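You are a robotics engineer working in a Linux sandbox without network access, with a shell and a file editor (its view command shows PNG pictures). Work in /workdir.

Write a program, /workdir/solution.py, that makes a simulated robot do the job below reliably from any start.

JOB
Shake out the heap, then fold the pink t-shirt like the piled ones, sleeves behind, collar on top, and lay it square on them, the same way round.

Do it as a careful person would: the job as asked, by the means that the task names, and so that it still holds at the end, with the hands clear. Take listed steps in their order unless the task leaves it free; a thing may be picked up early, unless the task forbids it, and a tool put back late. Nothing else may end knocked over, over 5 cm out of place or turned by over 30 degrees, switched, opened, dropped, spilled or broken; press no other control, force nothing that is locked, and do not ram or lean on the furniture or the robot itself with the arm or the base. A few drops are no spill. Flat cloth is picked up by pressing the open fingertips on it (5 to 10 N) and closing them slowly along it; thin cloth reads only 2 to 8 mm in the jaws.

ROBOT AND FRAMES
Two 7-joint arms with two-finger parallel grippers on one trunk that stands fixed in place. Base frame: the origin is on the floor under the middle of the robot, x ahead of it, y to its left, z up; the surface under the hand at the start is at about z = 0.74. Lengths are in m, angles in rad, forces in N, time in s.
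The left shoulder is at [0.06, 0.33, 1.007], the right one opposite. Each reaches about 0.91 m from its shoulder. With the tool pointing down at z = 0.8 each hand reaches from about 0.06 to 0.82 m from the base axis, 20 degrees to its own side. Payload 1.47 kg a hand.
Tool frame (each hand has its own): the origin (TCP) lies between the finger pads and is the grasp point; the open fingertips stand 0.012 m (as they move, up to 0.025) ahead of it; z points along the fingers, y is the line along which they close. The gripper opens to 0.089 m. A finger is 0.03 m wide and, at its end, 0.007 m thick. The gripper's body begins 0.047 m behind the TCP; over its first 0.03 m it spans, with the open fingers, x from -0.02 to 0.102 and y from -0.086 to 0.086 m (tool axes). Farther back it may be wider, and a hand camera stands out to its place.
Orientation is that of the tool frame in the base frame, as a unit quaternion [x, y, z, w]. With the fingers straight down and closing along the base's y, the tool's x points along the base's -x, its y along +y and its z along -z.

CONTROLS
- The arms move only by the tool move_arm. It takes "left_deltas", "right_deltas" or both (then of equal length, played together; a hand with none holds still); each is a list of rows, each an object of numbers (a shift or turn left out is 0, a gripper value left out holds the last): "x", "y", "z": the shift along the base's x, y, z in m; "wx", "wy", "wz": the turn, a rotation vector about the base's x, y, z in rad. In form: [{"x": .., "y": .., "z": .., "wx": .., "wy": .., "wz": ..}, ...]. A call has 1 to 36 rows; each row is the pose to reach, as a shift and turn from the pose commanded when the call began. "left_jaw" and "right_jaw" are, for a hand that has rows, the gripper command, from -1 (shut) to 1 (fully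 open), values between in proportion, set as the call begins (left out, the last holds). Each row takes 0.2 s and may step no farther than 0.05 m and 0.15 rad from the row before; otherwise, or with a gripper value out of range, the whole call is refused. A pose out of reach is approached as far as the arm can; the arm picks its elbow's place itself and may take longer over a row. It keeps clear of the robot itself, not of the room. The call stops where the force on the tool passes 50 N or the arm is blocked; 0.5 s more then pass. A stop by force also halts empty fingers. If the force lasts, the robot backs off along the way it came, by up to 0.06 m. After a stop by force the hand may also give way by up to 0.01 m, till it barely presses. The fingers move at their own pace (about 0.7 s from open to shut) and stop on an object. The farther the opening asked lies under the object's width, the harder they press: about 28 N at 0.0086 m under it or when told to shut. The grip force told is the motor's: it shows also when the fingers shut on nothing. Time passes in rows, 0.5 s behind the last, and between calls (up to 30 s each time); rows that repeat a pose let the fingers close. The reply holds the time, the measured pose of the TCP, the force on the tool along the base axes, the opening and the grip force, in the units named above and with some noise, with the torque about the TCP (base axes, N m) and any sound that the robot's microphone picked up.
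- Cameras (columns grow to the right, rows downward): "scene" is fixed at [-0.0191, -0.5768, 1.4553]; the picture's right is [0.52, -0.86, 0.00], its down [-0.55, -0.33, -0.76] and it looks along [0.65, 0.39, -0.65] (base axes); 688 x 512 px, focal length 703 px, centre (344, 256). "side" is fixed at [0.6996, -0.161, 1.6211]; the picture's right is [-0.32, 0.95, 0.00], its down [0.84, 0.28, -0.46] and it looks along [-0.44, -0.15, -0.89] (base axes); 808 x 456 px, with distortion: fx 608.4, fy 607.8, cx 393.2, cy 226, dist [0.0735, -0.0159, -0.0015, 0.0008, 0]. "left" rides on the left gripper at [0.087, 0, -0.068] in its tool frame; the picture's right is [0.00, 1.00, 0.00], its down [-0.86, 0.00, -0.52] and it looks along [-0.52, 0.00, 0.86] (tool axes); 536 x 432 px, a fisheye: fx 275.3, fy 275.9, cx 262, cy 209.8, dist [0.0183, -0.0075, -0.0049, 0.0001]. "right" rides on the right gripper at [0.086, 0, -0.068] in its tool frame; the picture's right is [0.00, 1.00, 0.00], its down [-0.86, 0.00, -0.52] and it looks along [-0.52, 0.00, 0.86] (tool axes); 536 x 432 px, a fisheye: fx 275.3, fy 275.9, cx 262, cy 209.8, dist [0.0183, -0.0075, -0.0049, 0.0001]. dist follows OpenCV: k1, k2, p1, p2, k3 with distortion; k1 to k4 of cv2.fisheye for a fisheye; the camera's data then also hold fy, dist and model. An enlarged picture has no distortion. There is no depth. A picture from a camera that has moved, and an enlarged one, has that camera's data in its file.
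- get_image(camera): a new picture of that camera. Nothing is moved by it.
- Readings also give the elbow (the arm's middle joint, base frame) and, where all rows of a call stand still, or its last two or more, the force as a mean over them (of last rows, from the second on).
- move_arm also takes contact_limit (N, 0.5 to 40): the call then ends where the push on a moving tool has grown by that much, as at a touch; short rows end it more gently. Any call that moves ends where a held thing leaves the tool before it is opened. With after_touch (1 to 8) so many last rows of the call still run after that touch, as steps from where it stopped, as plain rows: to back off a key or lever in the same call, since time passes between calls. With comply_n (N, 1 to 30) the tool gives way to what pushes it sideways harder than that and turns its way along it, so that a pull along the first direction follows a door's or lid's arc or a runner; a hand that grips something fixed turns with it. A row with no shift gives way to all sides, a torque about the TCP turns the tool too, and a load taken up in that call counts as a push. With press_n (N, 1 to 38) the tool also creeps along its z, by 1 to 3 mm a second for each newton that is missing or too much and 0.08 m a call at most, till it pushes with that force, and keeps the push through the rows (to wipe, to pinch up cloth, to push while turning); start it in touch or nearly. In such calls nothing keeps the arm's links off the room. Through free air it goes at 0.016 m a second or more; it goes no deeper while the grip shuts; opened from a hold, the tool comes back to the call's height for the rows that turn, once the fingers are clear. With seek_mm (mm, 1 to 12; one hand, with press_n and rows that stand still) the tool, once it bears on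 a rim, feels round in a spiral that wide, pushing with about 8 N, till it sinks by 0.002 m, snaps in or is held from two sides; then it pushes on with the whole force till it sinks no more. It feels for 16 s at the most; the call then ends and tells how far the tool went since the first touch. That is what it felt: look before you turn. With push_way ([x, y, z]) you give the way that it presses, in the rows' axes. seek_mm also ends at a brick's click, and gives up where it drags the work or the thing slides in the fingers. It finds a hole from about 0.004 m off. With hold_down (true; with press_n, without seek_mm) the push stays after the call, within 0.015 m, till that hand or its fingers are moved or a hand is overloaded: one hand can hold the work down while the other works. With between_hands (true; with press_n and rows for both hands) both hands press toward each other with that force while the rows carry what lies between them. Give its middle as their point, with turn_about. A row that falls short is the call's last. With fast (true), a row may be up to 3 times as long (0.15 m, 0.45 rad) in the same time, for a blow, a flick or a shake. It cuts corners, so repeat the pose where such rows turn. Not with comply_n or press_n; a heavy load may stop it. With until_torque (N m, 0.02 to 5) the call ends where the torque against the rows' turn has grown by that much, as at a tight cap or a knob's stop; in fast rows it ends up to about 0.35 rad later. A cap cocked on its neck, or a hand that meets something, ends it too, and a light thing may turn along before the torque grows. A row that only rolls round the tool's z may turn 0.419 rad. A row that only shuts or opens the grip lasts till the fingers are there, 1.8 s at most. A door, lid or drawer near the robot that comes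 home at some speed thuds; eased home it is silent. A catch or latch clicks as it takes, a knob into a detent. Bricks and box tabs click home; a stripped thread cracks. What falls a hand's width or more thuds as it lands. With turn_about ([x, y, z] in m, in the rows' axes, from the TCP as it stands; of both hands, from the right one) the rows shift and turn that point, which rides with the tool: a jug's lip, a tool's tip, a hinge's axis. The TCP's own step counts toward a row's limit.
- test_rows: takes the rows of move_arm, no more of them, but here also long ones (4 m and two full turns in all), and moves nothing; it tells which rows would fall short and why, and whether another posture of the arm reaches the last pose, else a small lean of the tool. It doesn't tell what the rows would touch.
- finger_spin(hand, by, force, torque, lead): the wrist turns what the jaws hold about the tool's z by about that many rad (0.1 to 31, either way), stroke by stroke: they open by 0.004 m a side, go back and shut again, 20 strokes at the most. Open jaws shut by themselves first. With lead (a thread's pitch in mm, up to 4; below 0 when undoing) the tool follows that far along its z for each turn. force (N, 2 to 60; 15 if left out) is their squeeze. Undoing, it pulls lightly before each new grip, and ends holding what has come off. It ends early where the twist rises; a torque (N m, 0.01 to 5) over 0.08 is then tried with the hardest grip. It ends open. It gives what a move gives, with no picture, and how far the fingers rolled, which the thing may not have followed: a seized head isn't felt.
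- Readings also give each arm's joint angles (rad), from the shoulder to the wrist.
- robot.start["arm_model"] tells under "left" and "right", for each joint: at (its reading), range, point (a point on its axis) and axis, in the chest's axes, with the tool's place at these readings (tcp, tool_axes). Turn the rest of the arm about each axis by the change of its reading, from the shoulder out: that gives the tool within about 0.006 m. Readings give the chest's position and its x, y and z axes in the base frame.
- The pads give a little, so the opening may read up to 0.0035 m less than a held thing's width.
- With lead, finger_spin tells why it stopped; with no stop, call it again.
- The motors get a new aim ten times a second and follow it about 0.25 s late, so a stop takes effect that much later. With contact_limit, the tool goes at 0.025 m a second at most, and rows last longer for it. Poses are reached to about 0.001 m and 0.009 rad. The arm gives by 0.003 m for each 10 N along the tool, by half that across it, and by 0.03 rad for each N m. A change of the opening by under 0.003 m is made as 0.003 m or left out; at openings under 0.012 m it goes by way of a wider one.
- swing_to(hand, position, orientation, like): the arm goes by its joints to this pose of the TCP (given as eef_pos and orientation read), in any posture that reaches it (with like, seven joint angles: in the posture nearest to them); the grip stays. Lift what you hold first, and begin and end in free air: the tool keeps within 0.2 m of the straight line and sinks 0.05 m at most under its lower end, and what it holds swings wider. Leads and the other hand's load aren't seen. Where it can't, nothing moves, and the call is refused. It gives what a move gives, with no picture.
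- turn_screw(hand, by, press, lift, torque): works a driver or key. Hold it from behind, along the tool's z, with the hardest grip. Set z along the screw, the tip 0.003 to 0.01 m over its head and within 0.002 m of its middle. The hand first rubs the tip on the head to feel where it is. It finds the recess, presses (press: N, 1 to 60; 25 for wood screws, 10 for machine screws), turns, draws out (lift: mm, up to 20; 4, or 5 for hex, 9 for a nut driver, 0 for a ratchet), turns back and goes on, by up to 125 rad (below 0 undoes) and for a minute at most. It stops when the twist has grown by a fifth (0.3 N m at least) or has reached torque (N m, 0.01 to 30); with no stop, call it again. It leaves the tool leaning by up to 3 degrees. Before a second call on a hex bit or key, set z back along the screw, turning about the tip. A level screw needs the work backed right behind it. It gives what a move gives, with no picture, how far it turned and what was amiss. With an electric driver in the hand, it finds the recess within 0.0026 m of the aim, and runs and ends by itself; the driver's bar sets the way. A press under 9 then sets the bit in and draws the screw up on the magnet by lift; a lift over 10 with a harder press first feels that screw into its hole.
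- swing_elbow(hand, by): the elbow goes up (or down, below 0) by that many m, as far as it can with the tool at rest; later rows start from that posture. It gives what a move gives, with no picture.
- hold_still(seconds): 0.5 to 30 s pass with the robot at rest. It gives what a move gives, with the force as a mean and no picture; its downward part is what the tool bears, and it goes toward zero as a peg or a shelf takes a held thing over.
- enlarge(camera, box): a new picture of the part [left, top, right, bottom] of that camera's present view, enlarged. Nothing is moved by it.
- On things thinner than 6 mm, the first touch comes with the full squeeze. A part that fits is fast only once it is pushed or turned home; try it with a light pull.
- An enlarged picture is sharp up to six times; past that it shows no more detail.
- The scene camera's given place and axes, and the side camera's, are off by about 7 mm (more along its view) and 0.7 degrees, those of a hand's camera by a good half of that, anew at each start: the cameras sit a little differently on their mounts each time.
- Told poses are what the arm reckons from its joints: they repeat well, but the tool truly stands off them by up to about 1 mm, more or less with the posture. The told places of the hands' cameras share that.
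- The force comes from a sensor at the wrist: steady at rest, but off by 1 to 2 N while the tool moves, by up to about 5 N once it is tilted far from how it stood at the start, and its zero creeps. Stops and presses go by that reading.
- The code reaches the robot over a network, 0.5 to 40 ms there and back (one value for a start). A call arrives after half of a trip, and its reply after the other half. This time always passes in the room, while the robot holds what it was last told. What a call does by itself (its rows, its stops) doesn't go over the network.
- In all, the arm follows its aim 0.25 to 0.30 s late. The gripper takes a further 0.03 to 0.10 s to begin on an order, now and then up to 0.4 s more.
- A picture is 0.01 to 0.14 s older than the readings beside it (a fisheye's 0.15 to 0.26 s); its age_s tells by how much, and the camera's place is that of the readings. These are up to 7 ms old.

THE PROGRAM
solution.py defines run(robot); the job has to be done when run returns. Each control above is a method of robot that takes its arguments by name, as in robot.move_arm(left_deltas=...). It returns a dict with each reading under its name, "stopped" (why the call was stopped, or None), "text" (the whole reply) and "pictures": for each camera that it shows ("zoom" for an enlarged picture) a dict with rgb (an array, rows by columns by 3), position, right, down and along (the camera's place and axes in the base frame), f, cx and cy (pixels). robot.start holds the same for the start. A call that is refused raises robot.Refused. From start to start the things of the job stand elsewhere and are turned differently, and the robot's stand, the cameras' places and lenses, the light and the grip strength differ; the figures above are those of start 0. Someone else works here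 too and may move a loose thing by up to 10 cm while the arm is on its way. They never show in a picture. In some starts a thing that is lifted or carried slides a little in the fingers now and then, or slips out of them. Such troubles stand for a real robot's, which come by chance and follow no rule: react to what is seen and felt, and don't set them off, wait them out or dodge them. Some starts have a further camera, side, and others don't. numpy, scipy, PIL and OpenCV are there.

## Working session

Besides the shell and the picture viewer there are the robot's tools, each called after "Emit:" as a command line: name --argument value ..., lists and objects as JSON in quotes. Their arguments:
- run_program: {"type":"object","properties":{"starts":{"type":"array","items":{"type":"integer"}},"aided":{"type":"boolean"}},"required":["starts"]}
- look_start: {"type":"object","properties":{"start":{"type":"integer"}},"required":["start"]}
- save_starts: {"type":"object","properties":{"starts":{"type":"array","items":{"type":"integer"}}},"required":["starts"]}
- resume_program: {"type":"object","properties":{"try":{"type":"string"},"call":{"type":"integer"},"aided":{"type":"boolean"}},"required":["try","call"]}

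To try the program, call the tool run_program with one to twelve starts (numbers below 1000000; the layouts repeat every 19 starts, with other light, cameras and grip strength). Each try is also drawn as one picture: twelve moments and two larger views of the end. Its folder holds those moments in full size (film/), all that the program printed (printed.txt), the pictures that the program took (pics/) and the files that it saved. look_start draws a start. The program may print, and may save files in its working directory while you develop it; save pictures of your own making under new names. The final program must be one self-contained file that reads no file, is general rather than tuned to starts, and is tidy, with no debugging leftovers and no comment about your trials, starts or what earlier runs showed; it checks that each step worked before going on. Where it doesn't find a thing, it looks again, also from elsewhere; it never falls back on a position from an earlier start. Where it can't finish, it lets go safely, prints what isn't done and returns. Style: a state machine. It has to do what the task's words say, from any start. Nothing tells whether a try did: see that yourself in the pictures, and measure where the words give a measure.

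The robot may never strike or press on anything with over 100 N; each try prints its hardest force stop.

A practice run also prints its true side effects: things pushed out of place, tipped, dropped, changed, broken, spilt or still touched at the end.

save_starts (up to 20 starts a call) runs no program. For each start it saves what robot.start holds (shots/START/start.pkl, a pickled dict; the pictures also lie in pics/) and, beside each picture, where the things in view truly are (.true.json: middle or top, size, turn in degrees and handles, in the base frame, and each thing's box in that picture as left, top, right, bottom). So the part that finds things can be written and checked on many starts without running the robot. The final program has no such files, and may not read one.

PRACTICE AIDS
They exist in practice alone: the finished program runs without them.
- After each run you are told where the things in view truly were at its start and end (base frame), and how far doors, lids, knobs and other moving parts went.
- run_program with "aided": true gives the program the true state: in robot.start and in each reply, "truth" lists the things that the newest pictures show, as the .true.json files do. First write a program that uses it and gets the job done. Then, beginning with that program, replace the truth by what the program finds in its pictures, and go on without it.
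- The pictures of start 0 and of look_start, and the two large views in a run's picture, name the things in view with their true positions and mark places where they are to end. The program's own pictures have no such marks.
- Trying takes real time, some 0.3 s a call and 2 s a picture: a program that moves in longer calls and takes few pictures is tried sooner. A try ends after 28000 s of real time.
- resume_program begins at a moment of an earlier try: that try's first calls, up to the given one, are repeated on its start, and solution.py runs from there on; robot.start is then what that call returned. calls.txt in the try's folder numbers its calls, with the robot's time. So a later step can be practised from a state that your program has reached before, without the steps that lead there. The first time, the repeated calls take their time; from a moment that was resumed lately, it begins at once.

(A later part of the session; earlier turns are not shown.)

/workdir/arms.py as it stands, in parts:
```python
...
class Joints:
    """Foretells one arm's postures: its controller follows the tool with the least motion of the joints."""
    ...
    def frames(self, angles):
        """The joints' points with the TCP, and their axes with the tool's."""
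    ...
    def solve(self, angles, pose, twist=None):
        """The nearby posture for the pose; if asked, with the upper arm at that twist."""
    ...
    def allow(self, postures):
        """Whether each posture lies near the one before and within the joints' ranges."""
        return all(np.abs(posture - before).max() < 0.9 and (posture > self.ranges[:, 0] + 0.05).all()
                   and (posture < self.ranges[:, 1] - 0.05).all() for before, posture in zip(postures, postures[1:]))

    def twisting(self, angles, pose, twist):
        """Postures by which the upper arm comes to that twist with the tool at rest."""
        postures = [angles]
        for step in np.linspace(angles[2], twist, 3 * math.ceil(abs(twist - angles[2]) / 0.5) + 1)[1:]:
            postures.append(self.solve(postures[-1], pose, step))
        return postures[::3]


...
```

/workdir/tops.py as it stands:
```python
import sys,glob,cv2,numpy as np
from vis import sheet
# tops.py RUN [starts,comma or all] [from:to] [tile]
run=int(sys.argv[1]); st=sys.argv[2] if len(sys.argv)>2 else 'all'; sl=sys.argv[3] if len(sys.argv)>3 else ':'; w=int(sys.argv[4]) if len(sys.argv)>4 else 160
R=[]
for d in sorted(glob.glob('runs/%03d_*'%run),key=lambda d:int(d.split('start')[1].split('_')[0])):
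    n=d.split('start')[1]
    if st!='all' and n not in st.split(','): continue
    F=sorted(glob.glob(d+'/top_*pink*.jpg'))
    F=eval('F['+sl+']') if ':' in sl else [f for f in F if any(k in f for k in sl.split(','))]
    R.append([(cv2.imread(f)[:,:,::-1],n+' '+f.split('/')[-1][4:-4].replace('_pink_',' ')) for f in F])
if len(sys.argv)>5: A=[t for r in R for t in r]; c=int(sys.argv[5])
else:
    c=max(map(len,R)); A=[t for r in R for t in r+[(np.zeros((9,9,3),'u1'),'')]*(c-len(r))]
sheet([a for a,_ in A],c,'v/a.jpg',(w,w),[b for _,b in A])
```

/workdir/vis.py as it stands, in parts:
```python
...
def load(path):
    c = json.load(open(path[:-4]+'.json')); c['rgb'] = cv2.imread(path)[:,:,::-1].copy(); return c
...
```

```bash
cd /workdir && head -5 runs/046_start140/calls.txt | cut -c1-300; grep -B12 -m1 '== stack' runs/046_start140/log.txt | cut -c1-200;  echo 141; grep -A26 -m1 '== draw_out' runs/046_start141/log.txt | cut -c1-200; grep -A22 '== fold_side .117' runs/046_start141/log.txt | cut -c1-200
```

```text
1 1.4 s swing_to
2 1.4 s test_rows
3 4.8 s move_arm
4 4.8 s get_image
5 5.1 s test_rows
  [102 t=174.5] l[0.698 0.24  0.753] [ 0.1 -0.4  0.2] F[-0. -1. -0.] g0.0037 | r[0.331 0.176 0.752] [ 0.1 -0.2  0.2] F[ 0. -0.  2.] g0.0037 E [-0.07  1.16] 
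  [103 t=175.5] l[0.698 0.24  0.753] [ 0.1 -0.4  0.2] F[ 0. -1. -0.] g0.0255 | r[0.331 0.176 0.752] [ 0.1 -0.2  0.2] F[0. 0. 0.] g0.0248 E [-0.08  1.16] 
  [104 t=177.6] l[0.694 0.259 0.839] [ 0.1 -0.5  0.2] F[-0. -1. -0.] g0.0255 | r[0.328 0.194 0.839] [-0.  -0.   0.2] F[0. 0. 0.] g0.0248 E [-0.11  1.2 ] 
  [106 t=180.4] l[0.36  0.4   1.052] [ 0. -0. -0.] F[ 0. -0. -0.] g0.0255 | r[0.443 0.131 1.192] [0.3 0.1 0. ] F[-0. -0.  0.] g0.0887 E [-0.16  1.25] 
LOOK 9 [107] at [0.529 0.138] area 0.068 hems [] front (0.620,0.148,7,0.000x0.000) 0.0 {'lies_open': 0.47, 'top_z': 0.776}
   sides [-0.085 -0.084 -0.083 -0.081 -0.08  -0.076 -0.074 -0.072  0.082  0.082  0.08   0.078  0.079  0.083  0.088  0.094]
== fetch_pile [107] t=180.4
  [108 swing] right [-1.47 -0.67  1.69  0.92  0.62  1.69  0.58] [-0.002  0.01   0.018  0.002 -0.017 -0.006  0.006] None
  [109 swing] right [-1.5  -0.86  1.34  0.89  0.97  1.83  0.47] [ 0.005  0.012  0.025  0.003 -0.025 -0.012  0.006] None
  [110 swing] right [-1.59 -1.03  1.    0.87  1.35  2.01  0.41] [ 0.02   0.021  0.047  0.003 -0.056 -0.028  0.004] None
  [112 t=187.2] l[0.36 0.4  1.05] [ 0.  0. -0.] F[ 0. -0. -0.] g0.0255 | r[ 0.394 -0.195  1.079] [ 0.3 -0.   0. ] F[ 0. -0.  0.] g0.0887 E [-0.06  1.12] 
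LOOK 10 pile (0.455,-0.195,-3,0.213x0.176) ([0.46, -0.198, 0.771], -4.0)
== stack [113] t=187.2
141
== draw_out [19] t=18.9
  [21 t=20.8] l[0.36 0.4  1.05] [ 0.  0. -0.] F[ 0.  0. -0.] g0.0 | r[ 0.701 -0.224  0.837] [0.  0.  0.6] F[ 0. -0.  2.] g0.0352 E [-0.34  1.19] 
  [23 t=22.0] r[ 0.698 -0.227  0.789] [-0.  -0.   0.6] F[ 0.  0. -0.] g0.0352 E [-0.34  1.17] 
  [24 t=25.9] r[ 0.699 -0.228  0.775] [-0.  -0.   0.6] F[-1. -1.  7.] g0.0356 E [-0.34  1.17] 
  [25 t=27.1] r[ 0.701 -0.226  0.775] [ 0.  -0.   0.6] F[3. 1. 6.] g0.0 E [-0.34  1.17] 
!! DRAW_OUT: a hand holds no cloth
  [26 t=29.8] l[0.36 0.4  1.05] [-0.  0.  0.] F[ 0. -0.  0.] g0.04 | r[ 0.702 -0.227  0.777] [ 0.  -0.   0.6] F[0. 1. 2.] g0.04 E [-0.34  1.17] 
  [27 t=30.9] l[0.36 0.4  1.05] [-0.  0. -0.] F[ 0. -0.  0.] g0.04 | r[ 0.698 -0.227  0.872] [-0.  -0.   0.6] F[-0. -0. -1.] g0.04 E [-0.33  1.19] 
  [29 t=33.1] l[0.36  0.401 1.05 ] [ 0.  0. -0.] F[ 0. -0.  0.] g0.04 | r[ 0.557 -0.116  1.199] [ 0.3 -0.  -0. ] F[ 0.  0. -0.] g0.0884 E [-0.3   1.29] 
LOOK 3 [30] at [ 0.627 -0.126] area 0.036 hems [] front None None {'lies_open': 0.24, 'top_z': 0.813}
== draw_out [30] t=33.1
  [32 t=35.1] l[0.36 0.4  1.05] [ 0.  0. -0.] F[-0.  0.  0.] g0.04 | r[ 0.702 -0.223  0.836] [ 0.  -0.   0.6] F[0. 1. 2.] g0.0352 E [-0.34  1.19] 
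  [34 t=36.2] r[ 0.7   -0.225  0.788] [-0.   0.   0.6] F[-0. -0. -0.] g0.0352 E [-0.34  1.17] 
  [35 t=40.2] r[ 0.702 -0.226  0.759] [ 0.  -0.   0.6] F[0. 0. 6.] g0.0356 E [-0.33  1.16] 
  [36 t=41.4] r[ 0.701 -0.225  0.754] [-0.   0.   0.6] F[-0.  0.  0.] g0.0 E [-0.34  1.16] 
!! DRAW_OUT: a hand holds no cloth
  [37 t=42.9] l[0.36 0.4  1.05] [ 0.  0. -0.] F[0. 0. 0.] g0.04 | r[ 0.701 -0.225  0.755] [-0.  -0.   0.6] F[0. 2. 2.] g0.04 E [-0.33  1.16] 
  [38 t=44.9] l[0.36 0.4  1.05] [ 0.  0. -0.] F[ 0. -0.  0.] g0.04 | r[ 0.7   -0.225  0.878] [-0.   0.   0.6] F[-0.  0.  0.] g0.04 E [-0.33  1.19] 
  [40 t=47.0] l[0.36  0.4   1.049] [-0. -0.  0.] F[0. 0. 0.] g0.04 | r[ 0.558 -0.114  1.198] [ 0.3 -0.  -0. ] F[0. 0. 0.] g0.0888 E [-0.3   1.29] 
LOOK 4 [41] at [ 0.627 -0.126] area 0.036 hems [] front None None {'lies_open': 0.24, 'top_z': 0.812}
== draw_out [41] t=47.0
  [43 t=48.9] l[0.36 0.4  1.05] [-0. -0. -0.] F[-0.  0.  0.] g0.04 | r[ 0.698 -0.218  0.836] [-0.   0.   0.7] F[0. 1. 1.] g0.0348 E [-0.33  1.19] 
  [45 t=50.0] r[ 0.697 -0.222  0.79 ] [ 0.  -0.   0.7] F[-0. -0.  1.] g0.0348 E [-0.33  1.18] 
  [46 t=53.9] r[ 0.697 -0.222  0.744] [ 0.  -0.   0.7] F[-1. -1.  5.] g0.0352 E [-0.33  1.16] 
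  [47 t=54.8] r[ 0.698 -0.221  0.744] [ 0.  -0.   0.7] F[-2.  1.  7.] g0.0028 E [-0.33  1.16] 
  [48 t=58.1] r[ 0.604 -0.186  1.295] [0.4 0.2 0.7] F[ 0. -1.  0.] g0.0028 E [-0.32  1.29] 
  [49 t=59.6] r[ 0.606 -0.184  1.3  ] [0.5 0.1 0.7] F[ 1. -1.  0.] g0.0028 E [-0.32  1.29] 
== fold_side [117] t=183.7
  [119 t=186.4] l[0.784 0.164 0.832] [ 0.3 -0.1 -0. ] F[ 0.  0. -1.] g0.0352 | r[0.397 0.186 0.833] [ 0.7  0.2 -0. ] F[ 1. -0.  1.] g0.0348 E [-0.22  1.24] 
  [120 swing] right [ 0.77  0.44  0.4   1.98 -1.34  0.7   2.19] [ 0.007 -0.    -0.007 -0.001  0.001 -0.002 -0.003] None
  [121 swing] right [ 1.12  0.41  0.    1.99 -1.2   0.57  2.14] [-0.01  -0.     0.01   0.    -0.001  0.001 -0.002] None
  [123 t=190.2] l[0.782 0.165 0.754] [ 0.3 -0.  -0. ] F[-0. -0. -0.] g0.0352 | r[0.39  0.187 0.752] [ 0.6 -0.  -0. ] F[ 1. -0.  1.] g0.0348 E [-0.13  1.21] 
  [124 t=191.7] l[0.787 0.163 0.747] [ 0.4 -0.  -0. ] F[-1.  0.  6.] g0.0352 | r[0.394 0.189 0.746] [ 0.6 -0.  -0. ] F[-3. -0.  7.] g0.0352 E [-0.13  1.2 ] 
  [125 t=193.5] l[0.789 0.164 0.747] [ 0.4 -0.  -0. ] F[-0. -0.  7.] g0.0032 | r[0.395 0.191 0.747] [ 0.6 -0.  -0. ] F[-3.  1.  6.] g0.0 E [-0.13  1.2 ] 
!! FOLD_SIDE: a hand holds no cloth
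  [126 t=194.4] l[0.789 0.164 0.748] [ 0.4 -0.1 -0. ] F[-1.  0.  8.] g0.0032 | r[0.394 0.191 0.746] [ 0.7  0.  -0. ] F[-4.  1.  6.] g0.0 E [-0.13  1.21] 
  [127 t=196.4] l[0.789 0.164 0.748] [ 0.4 -0.1 -0. ] F[ 0. -0.  2.] g0.04 | r[0.394 0.191 0.747] [ 0.7  0.  -0. ] F[-1.  0.  3.] g0.04 E [-0.13  1.21] 
!! While letting go: the way is not clear
  [129 t=199.6] l[0.358 0.4   1.042] [-0. -0.  0.] F[ 0. -0.  0.] g0.04 | r[0.483 0.099 1.181] [ 0.4  0.1 -0. ] F[ 0. -0.  0.] g0.0888 E [-0.24  1.28] 
LOOK 11 [130] at [0.595 0.14 ] area 0.111 hems [(0.09, '(0.383,0.141,-3,0.000x0.251)')] front (0.685,0.102,-1,0.000x0.000) 0.0 {'lies_open': 0.73, 'top_z': 0.766}
   sides [-0.094 -0.094 -0.093 -0.092 -0.092 -0.091 -0.093 -0.09   0.158  0.158  0.156  0.156  0.157  0.2    0.203  0.165]
== fold_side [130] t=199.6
  [132 t=202.3] l[0.786 0.171 0.832] [ 0.3 -0.1 -0. ] F[-0.  0. -1.] g0.0352 | r[0.402 0.187 0.833] [ 0.7  0.2 -0. ] F[ 1. -1.  1.] g0.0348 E [-0.19  1.25] 
  [134 t=203.7] l[0.785 0.169 0.753] [ 0.4 -0.  -0. ] F[-0.  0. -0.] g0.0352 | r[0.394 0.188 0.753] [ 0.6 -0.  -0. ] F[ 0. -1.  1.] g0.0348 E [-0.14  1.21] 
  [135 t=205.3] l[0.791 0.169 0.747] [ 0.4 -0.  -0. ] F[-1. -0.  6.] g0.0352 | r[0.399 0.188 0.749] [ 0.6 -0.  -0. ] F[-2. -1.  6.] g0.0348 E [-0.13  1.21] 
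  [136 t=210.8] l[0.792 0.169 0.747] [ 0.4 -0.  -0. ] F[-1.  0.  7.] g0.0036 | r[0.401 0.188 0.748] [ 0.7 -0.  -0. ] F[-1. -3.  8.] g0.0 E [-0.13  1.2 ] 
!! FOLD_SIDE: a hand holds no cloth
  [137 t=211.6] l[0.792 0.169 0.747] [ 0.4 -0.  -0. ] F[-1. -0.  7.] g0.0036 | r[0.401 0.188 0.749] [ 0.7  0.  -0. ] F[-0. -1.  8.] g0.0 E [-0.13  1.21] 
  [138 t=214.0] l[0.792 0.169 0.747] [ 0.4 -0.  -0. ] F[0. 0. 0.] g0.0404 | r[0.401 0.189 0.75 ] [ 0.7  0.  -0. ] F[1. 1. 4.] g0.04 E [-0.13  1.21] 
!! While letting go: the way is not clear
```

```bash
cd /workdir && python tops.py 46 139,144,145,141 : 150 13
```

```text
(no output)
```

View /workdir/v/a.jpg

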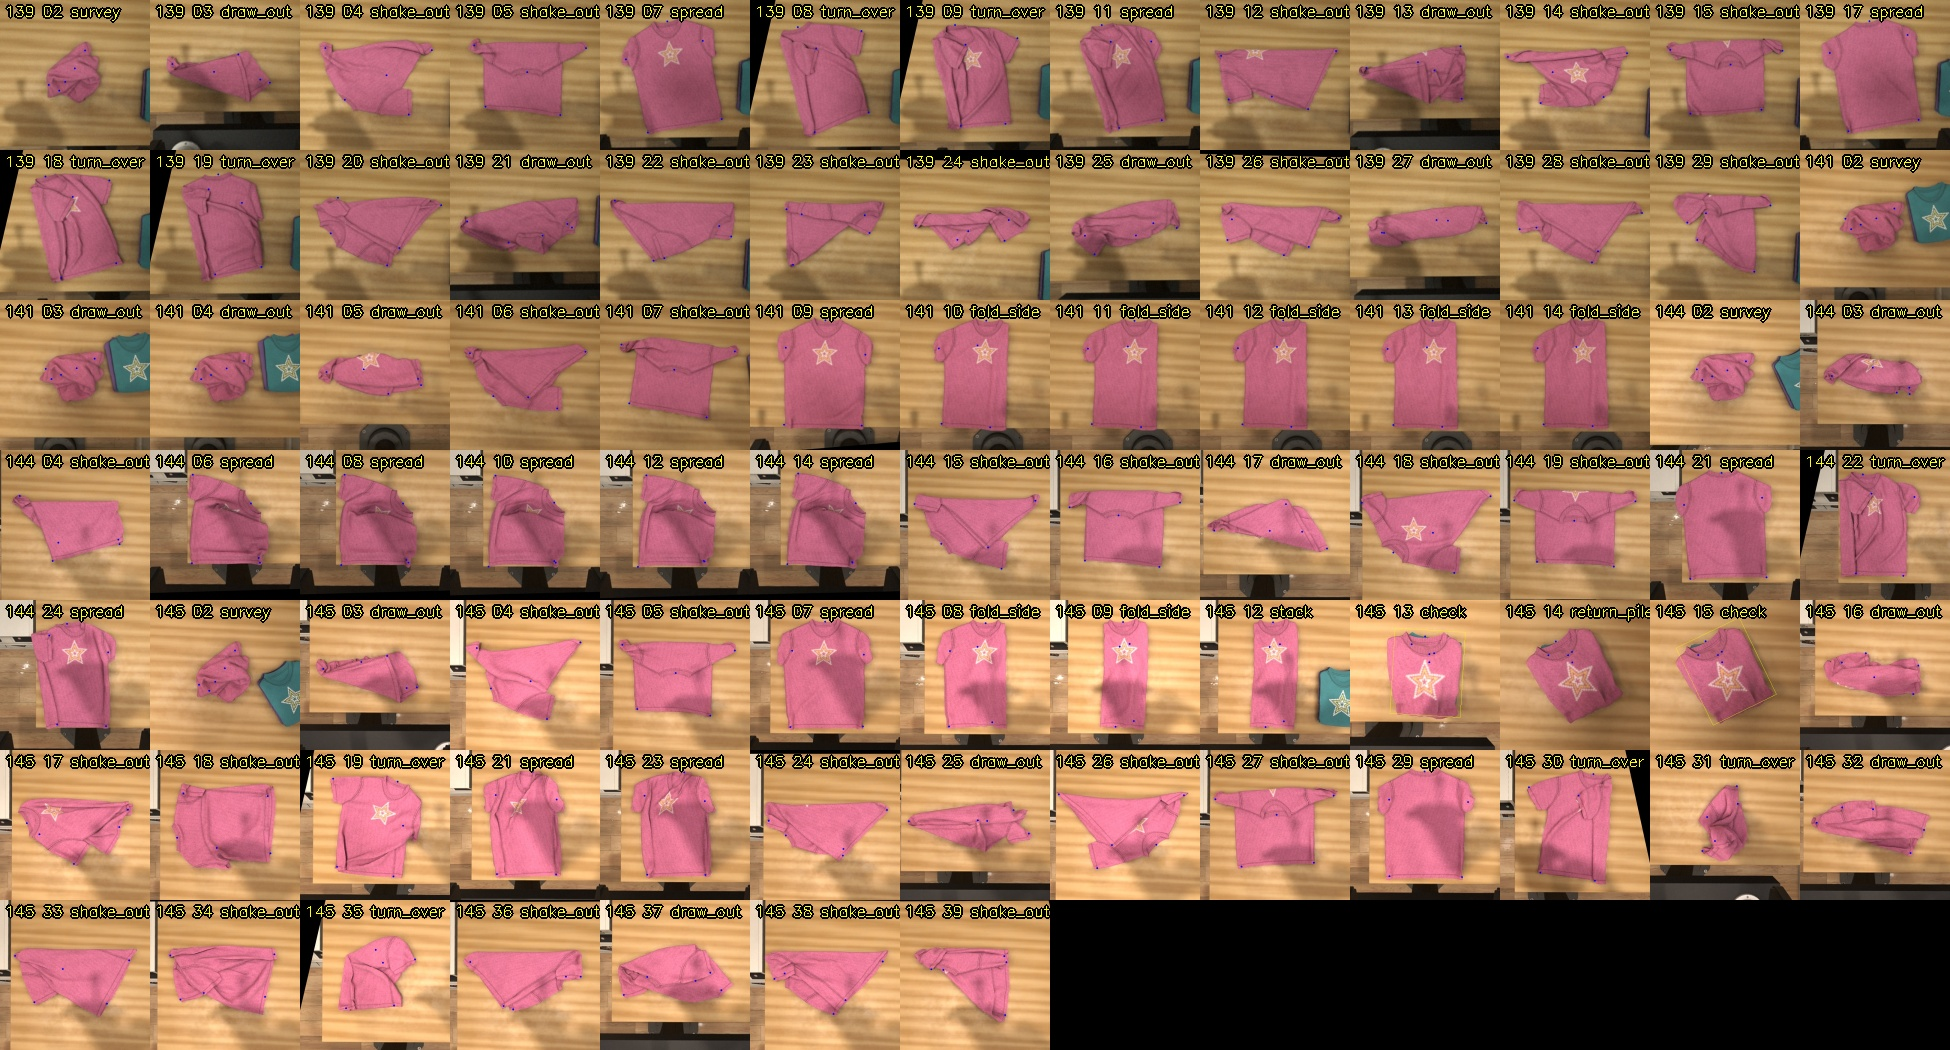

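```bash
cd /workdir && cat > t10.py <<'E'
from job import *
import pickle
np.set_printoptions(suppress=True,precision=2)
S=pickle.load(open('shots/0/start.pkl','rb')); J=Joints(S,'right'); print(J.ranges.T)
q0=np.array([-1.59,-1.03,1.,0.87,1.35,2.01,0.41])+[0.02,0.021,0.047,0.003,-0.056,-0.028,0.004]
P=[([0.443,0.131,1.192,0.3,0.1,0],None),([0.394,-0.195,1.079,0.25,0,0],(-0.06,1.12)),([0.438,0.107,1.191,0.3,0.1,0],(-0.09,1.18)),([0.541,0.047,0.833,-0.02,0.17,-1.43],(-0.04,1.05)),([0.537,0.089,0.746,-0.02,0.17,-1.43],(-0.04,1.01)),([0.533,0.087,1.027,-0.02,0.17,-1.43],(-0.09,1.14)),([0.591,-0.251,1.035,0,0.13,-1.62],(-0.14,1.16)),([0.591,-0.251,0.985,0,0.13,-1.62],None),([0.47,-0.245,0.88,0.15,0.15,-1.62],None),([0.358,-0.237,0.798,0.2,0.17,-1.62],(-0.44,1.28)),([0.346,-0.239,0.835,0.2,0.17,-1.62],(-0.47,1.25)),([0.39,-0.27,0.91,0.25,0.17,-1.62],None)]
def go(q):
    for (a,_),(b,E) in zip(P,P[1:]):
        for k in np.linspace(0,1,12): q=J.solve(q,np.array(a)*(1-k)+np.array(b)*k)
        print(q,J.frames(q)[0][3],E)
go(q0)
print()
for tw in (2.1,np.pi-0.5,np.pi):
    ps=J.twisting(q0,np.array(P[0][0]),tw); print(tw,len(ps),J.allow(ps),[np.abs(a-b).max().round(2) for a,b in zip(ps,ps[1:])]); 
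go(ps[-1])
E
python t10.py; grep -h swing runs/046_start{139,147}/log.txt | cut -c1-75 | head -40
```

```text
[[-3.05 -2.02 -3.05 -0.05 -3.05 -1.66 -3.05]
 [ 3.05  2.06  3.05  3.16  3.05  3.11  3.05]]
[-1.2  -1.31  0.72  2.16  0.93  1.83 -0.49] [-0.01 -0.06  1.12] (-0.06, 1.12)
[-1.48 -1.03  1.    1.05  1.27  1.97  0.33] [ 0.08 -0.09  1.18] (-0.09, 1.18)
[-1.62 -1.45  1.44  1.59  1.62  1.73  1.37] [ 0.13 -0.04  1.05] (-0.04, 1.05)
[-1.61 -1.56  1.56  1.52  1.73  1.6   1.44] [ 0.12 -0.04  1.01] (-0.04, 1.01)
[-1.81 -1.16  1.3   1.1   1.49  1.98  1.63] [ 0.17 -0.09  1.14] (-0.09, 1.14)
[-2.1  -1.11  1.21  1.45  1.24  2.01  1.08] [ 0.23 -0.14  1.15] (-0.14, 1.16)
[-2.05 -1.19  1.24  1.59  1.28  1.94  1.04] [ 0.23 -0.12  1.13] None
[-1.52 -1.46  1.19  2.38  1.43  1.75  0.84] [ 0.1  -0.04  1.06] None
[-1.03 -1.64  1.34  2.88  1.63  1.67  0.89] [-0.05 -0.05  1.  ] (-0.44, 1.28)
[-1.02 -1.66  1.16  2.87  1.46  1.73  0.89] [-0.05 -0.05  1.  ] (-0.47, 1.25)
[-1.3  -1.51  0.96  2.68  1.29  1.75  0.76] [ 0.02 -0.04  1.05] None

2.1 4 True [np.float64(0.36), np.float64(0.35), np.float64(0.35)]
2.641592653589793 5 True [np.float64(0.41), np.float64(0.4), np.float64(0.4), np.float64(0.4)]
3.141592653589793 6 False [np.float64(0.43), np.float64(0.42), np.float64(0.42), np.float64(0.42), np.float64(0.42)]
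[-2.37  0.62  2.93  2.25 -0.27  1.29  0.63] [-0.02 -0.43  1.27] (-0.06, 1.12)
[-2.21 -0.22  3.15  1.14 -0.18  1.53  0.93] [ 0.13 -0.24  1.28] (-0.09, 1.18)
[-2.4  -0.52  2.99  1.68  0.29  0.88  1.86] [ 0.21 -0.21  1.23] (-0.04, 1.05)
[-2.37 -0.73  3.03  1.6   0.33  0.74  1.89] [ 0.23 -0.17  1.19] (-0.04, 1.01)
[-2.37 -0.48  2.97  1.18  0.23  1.4   2.03] [ 0.2  -0.21  1.24] (-0.09, 1.14)
[-2.7  -0.2   2.74  1.55  0.21  1.4   1.63] [ 0.16 -0.3   1.28] (-0.14, 1.16)
[-2.7  -0.2   2.74  1.69  0.22  1.26  1.61] [ 0.17 -0.3   1.28] None
[-2.64  0.22  2.8   2.51  0.08  0.67  1.72] [ 0.05 -0.35  1.3 ] None
[-2.67  0.43  2.87  3.01  0.03  0.31  1.8 ] [-0.   -0.38  1.29] (-0.44, 1.28)
[-2.73  0.64  2.93  3.01 -0.01  0.53  1.85] [-0.06 -0.39  1.27] (-0.47, 1.25)
[-2.79  0.69  2.88  2.81 -0.05  0.74  1.78] [-0.07 -0.39  1.26] None
  [1 swing] left [ 0.69 -0.6  -0.36  2.17 -0.2   1.53 -2.75] [ 0.002  0.001
  [2 swing] left [ 0.17 -0.55 -0.    2.18  0.    1.51 -2.97] [ 0.036 -0.   
  [3 swing] right [ 0.66 -0.23 -0.    1.95  0.    1.42 -2.48] [ 0.026 -0.  
  [37 swing] right [ 0.1   0.11  0.77  2.29 -0.1   0.78  1.15] [-0.013  0.0
  [38 swing] right [ 0.49  0.08  0.39  2.29 -0.04  0.77  1.1 ] [-0.042  0.0
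  [39 swing] right [0.87 0.08 0.   2.29 0.   0.77 1.07] [-0.017  0.002  0.0
  [70 swing] right [ 0.68  0.34  0.5   0.97 -0.4   1.7   1.05] [ 0.019 -0.0
  [116 swing] right [ 0.19 -0.05  0.5   1.42 -0.14  1.58  0.67] [ 0.04  -0.
  [120 swing] left [-0.24 -0.58  0.    2.25  0.01  1.47 -0.24] [ 0.008 -0. 
  [171 swing] right [ 0.02  0.08  0.93  2.33 -0.09  0.77  1.28] [ 0.004 -0.
  [172 swing] right [ 0.48  0.05  0.47  2.33 -0.04  0.77  1.24] [-0.003  0.
  [173 swing] right [ 0.95  0.05  0.    2.33 -0.    0.77  1.21] [-0.147  0.
  [204 swing] right [ 0.68  0.34  0.5   0.97 -0.4   1.71  1.05] [ 0.02  -0.
  [318 swing] left [-0.4  -0.13  0.47  2.51  0.08  0.75  0.57] [ 0.018 -0.0
  [319 swing] left [ 0.06 -0.12  0.    2.51 -0.    0.75  0.63] [-0.112 -0.0
  [384 swing] right [-0.07  0.28  0.71  2.1  -0.24  0.85  0.64] [ 0.002  0.
  [385 swing] right [ 0.26  0.23  0.35  2.11 -0.11  0.83  0.54] [ 0.002  0.
  [386 swing] right [ 0.6   0.21  0.    2.11 -0.    0.83  0.47] [ 0.001 -0.
  [1 swing] right [ 0.49 -0.13 -0.    2.1  -0.    1.17 -2.66] [ 0.087  0.  
  [108 swing] right [-1.49 -0.6   1.75  0.95  0.53  1.72  0.55] [-0.005 -0.
  [109 swing] right [-1.51 -0.81  1.37  0.92  0.9   1.86  0.43] [ 0.002  0.
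  [110 swing] right [-1.62 -1.01  1.    0.89  1.31  2.05  0.34] [ 0.016  0.
```

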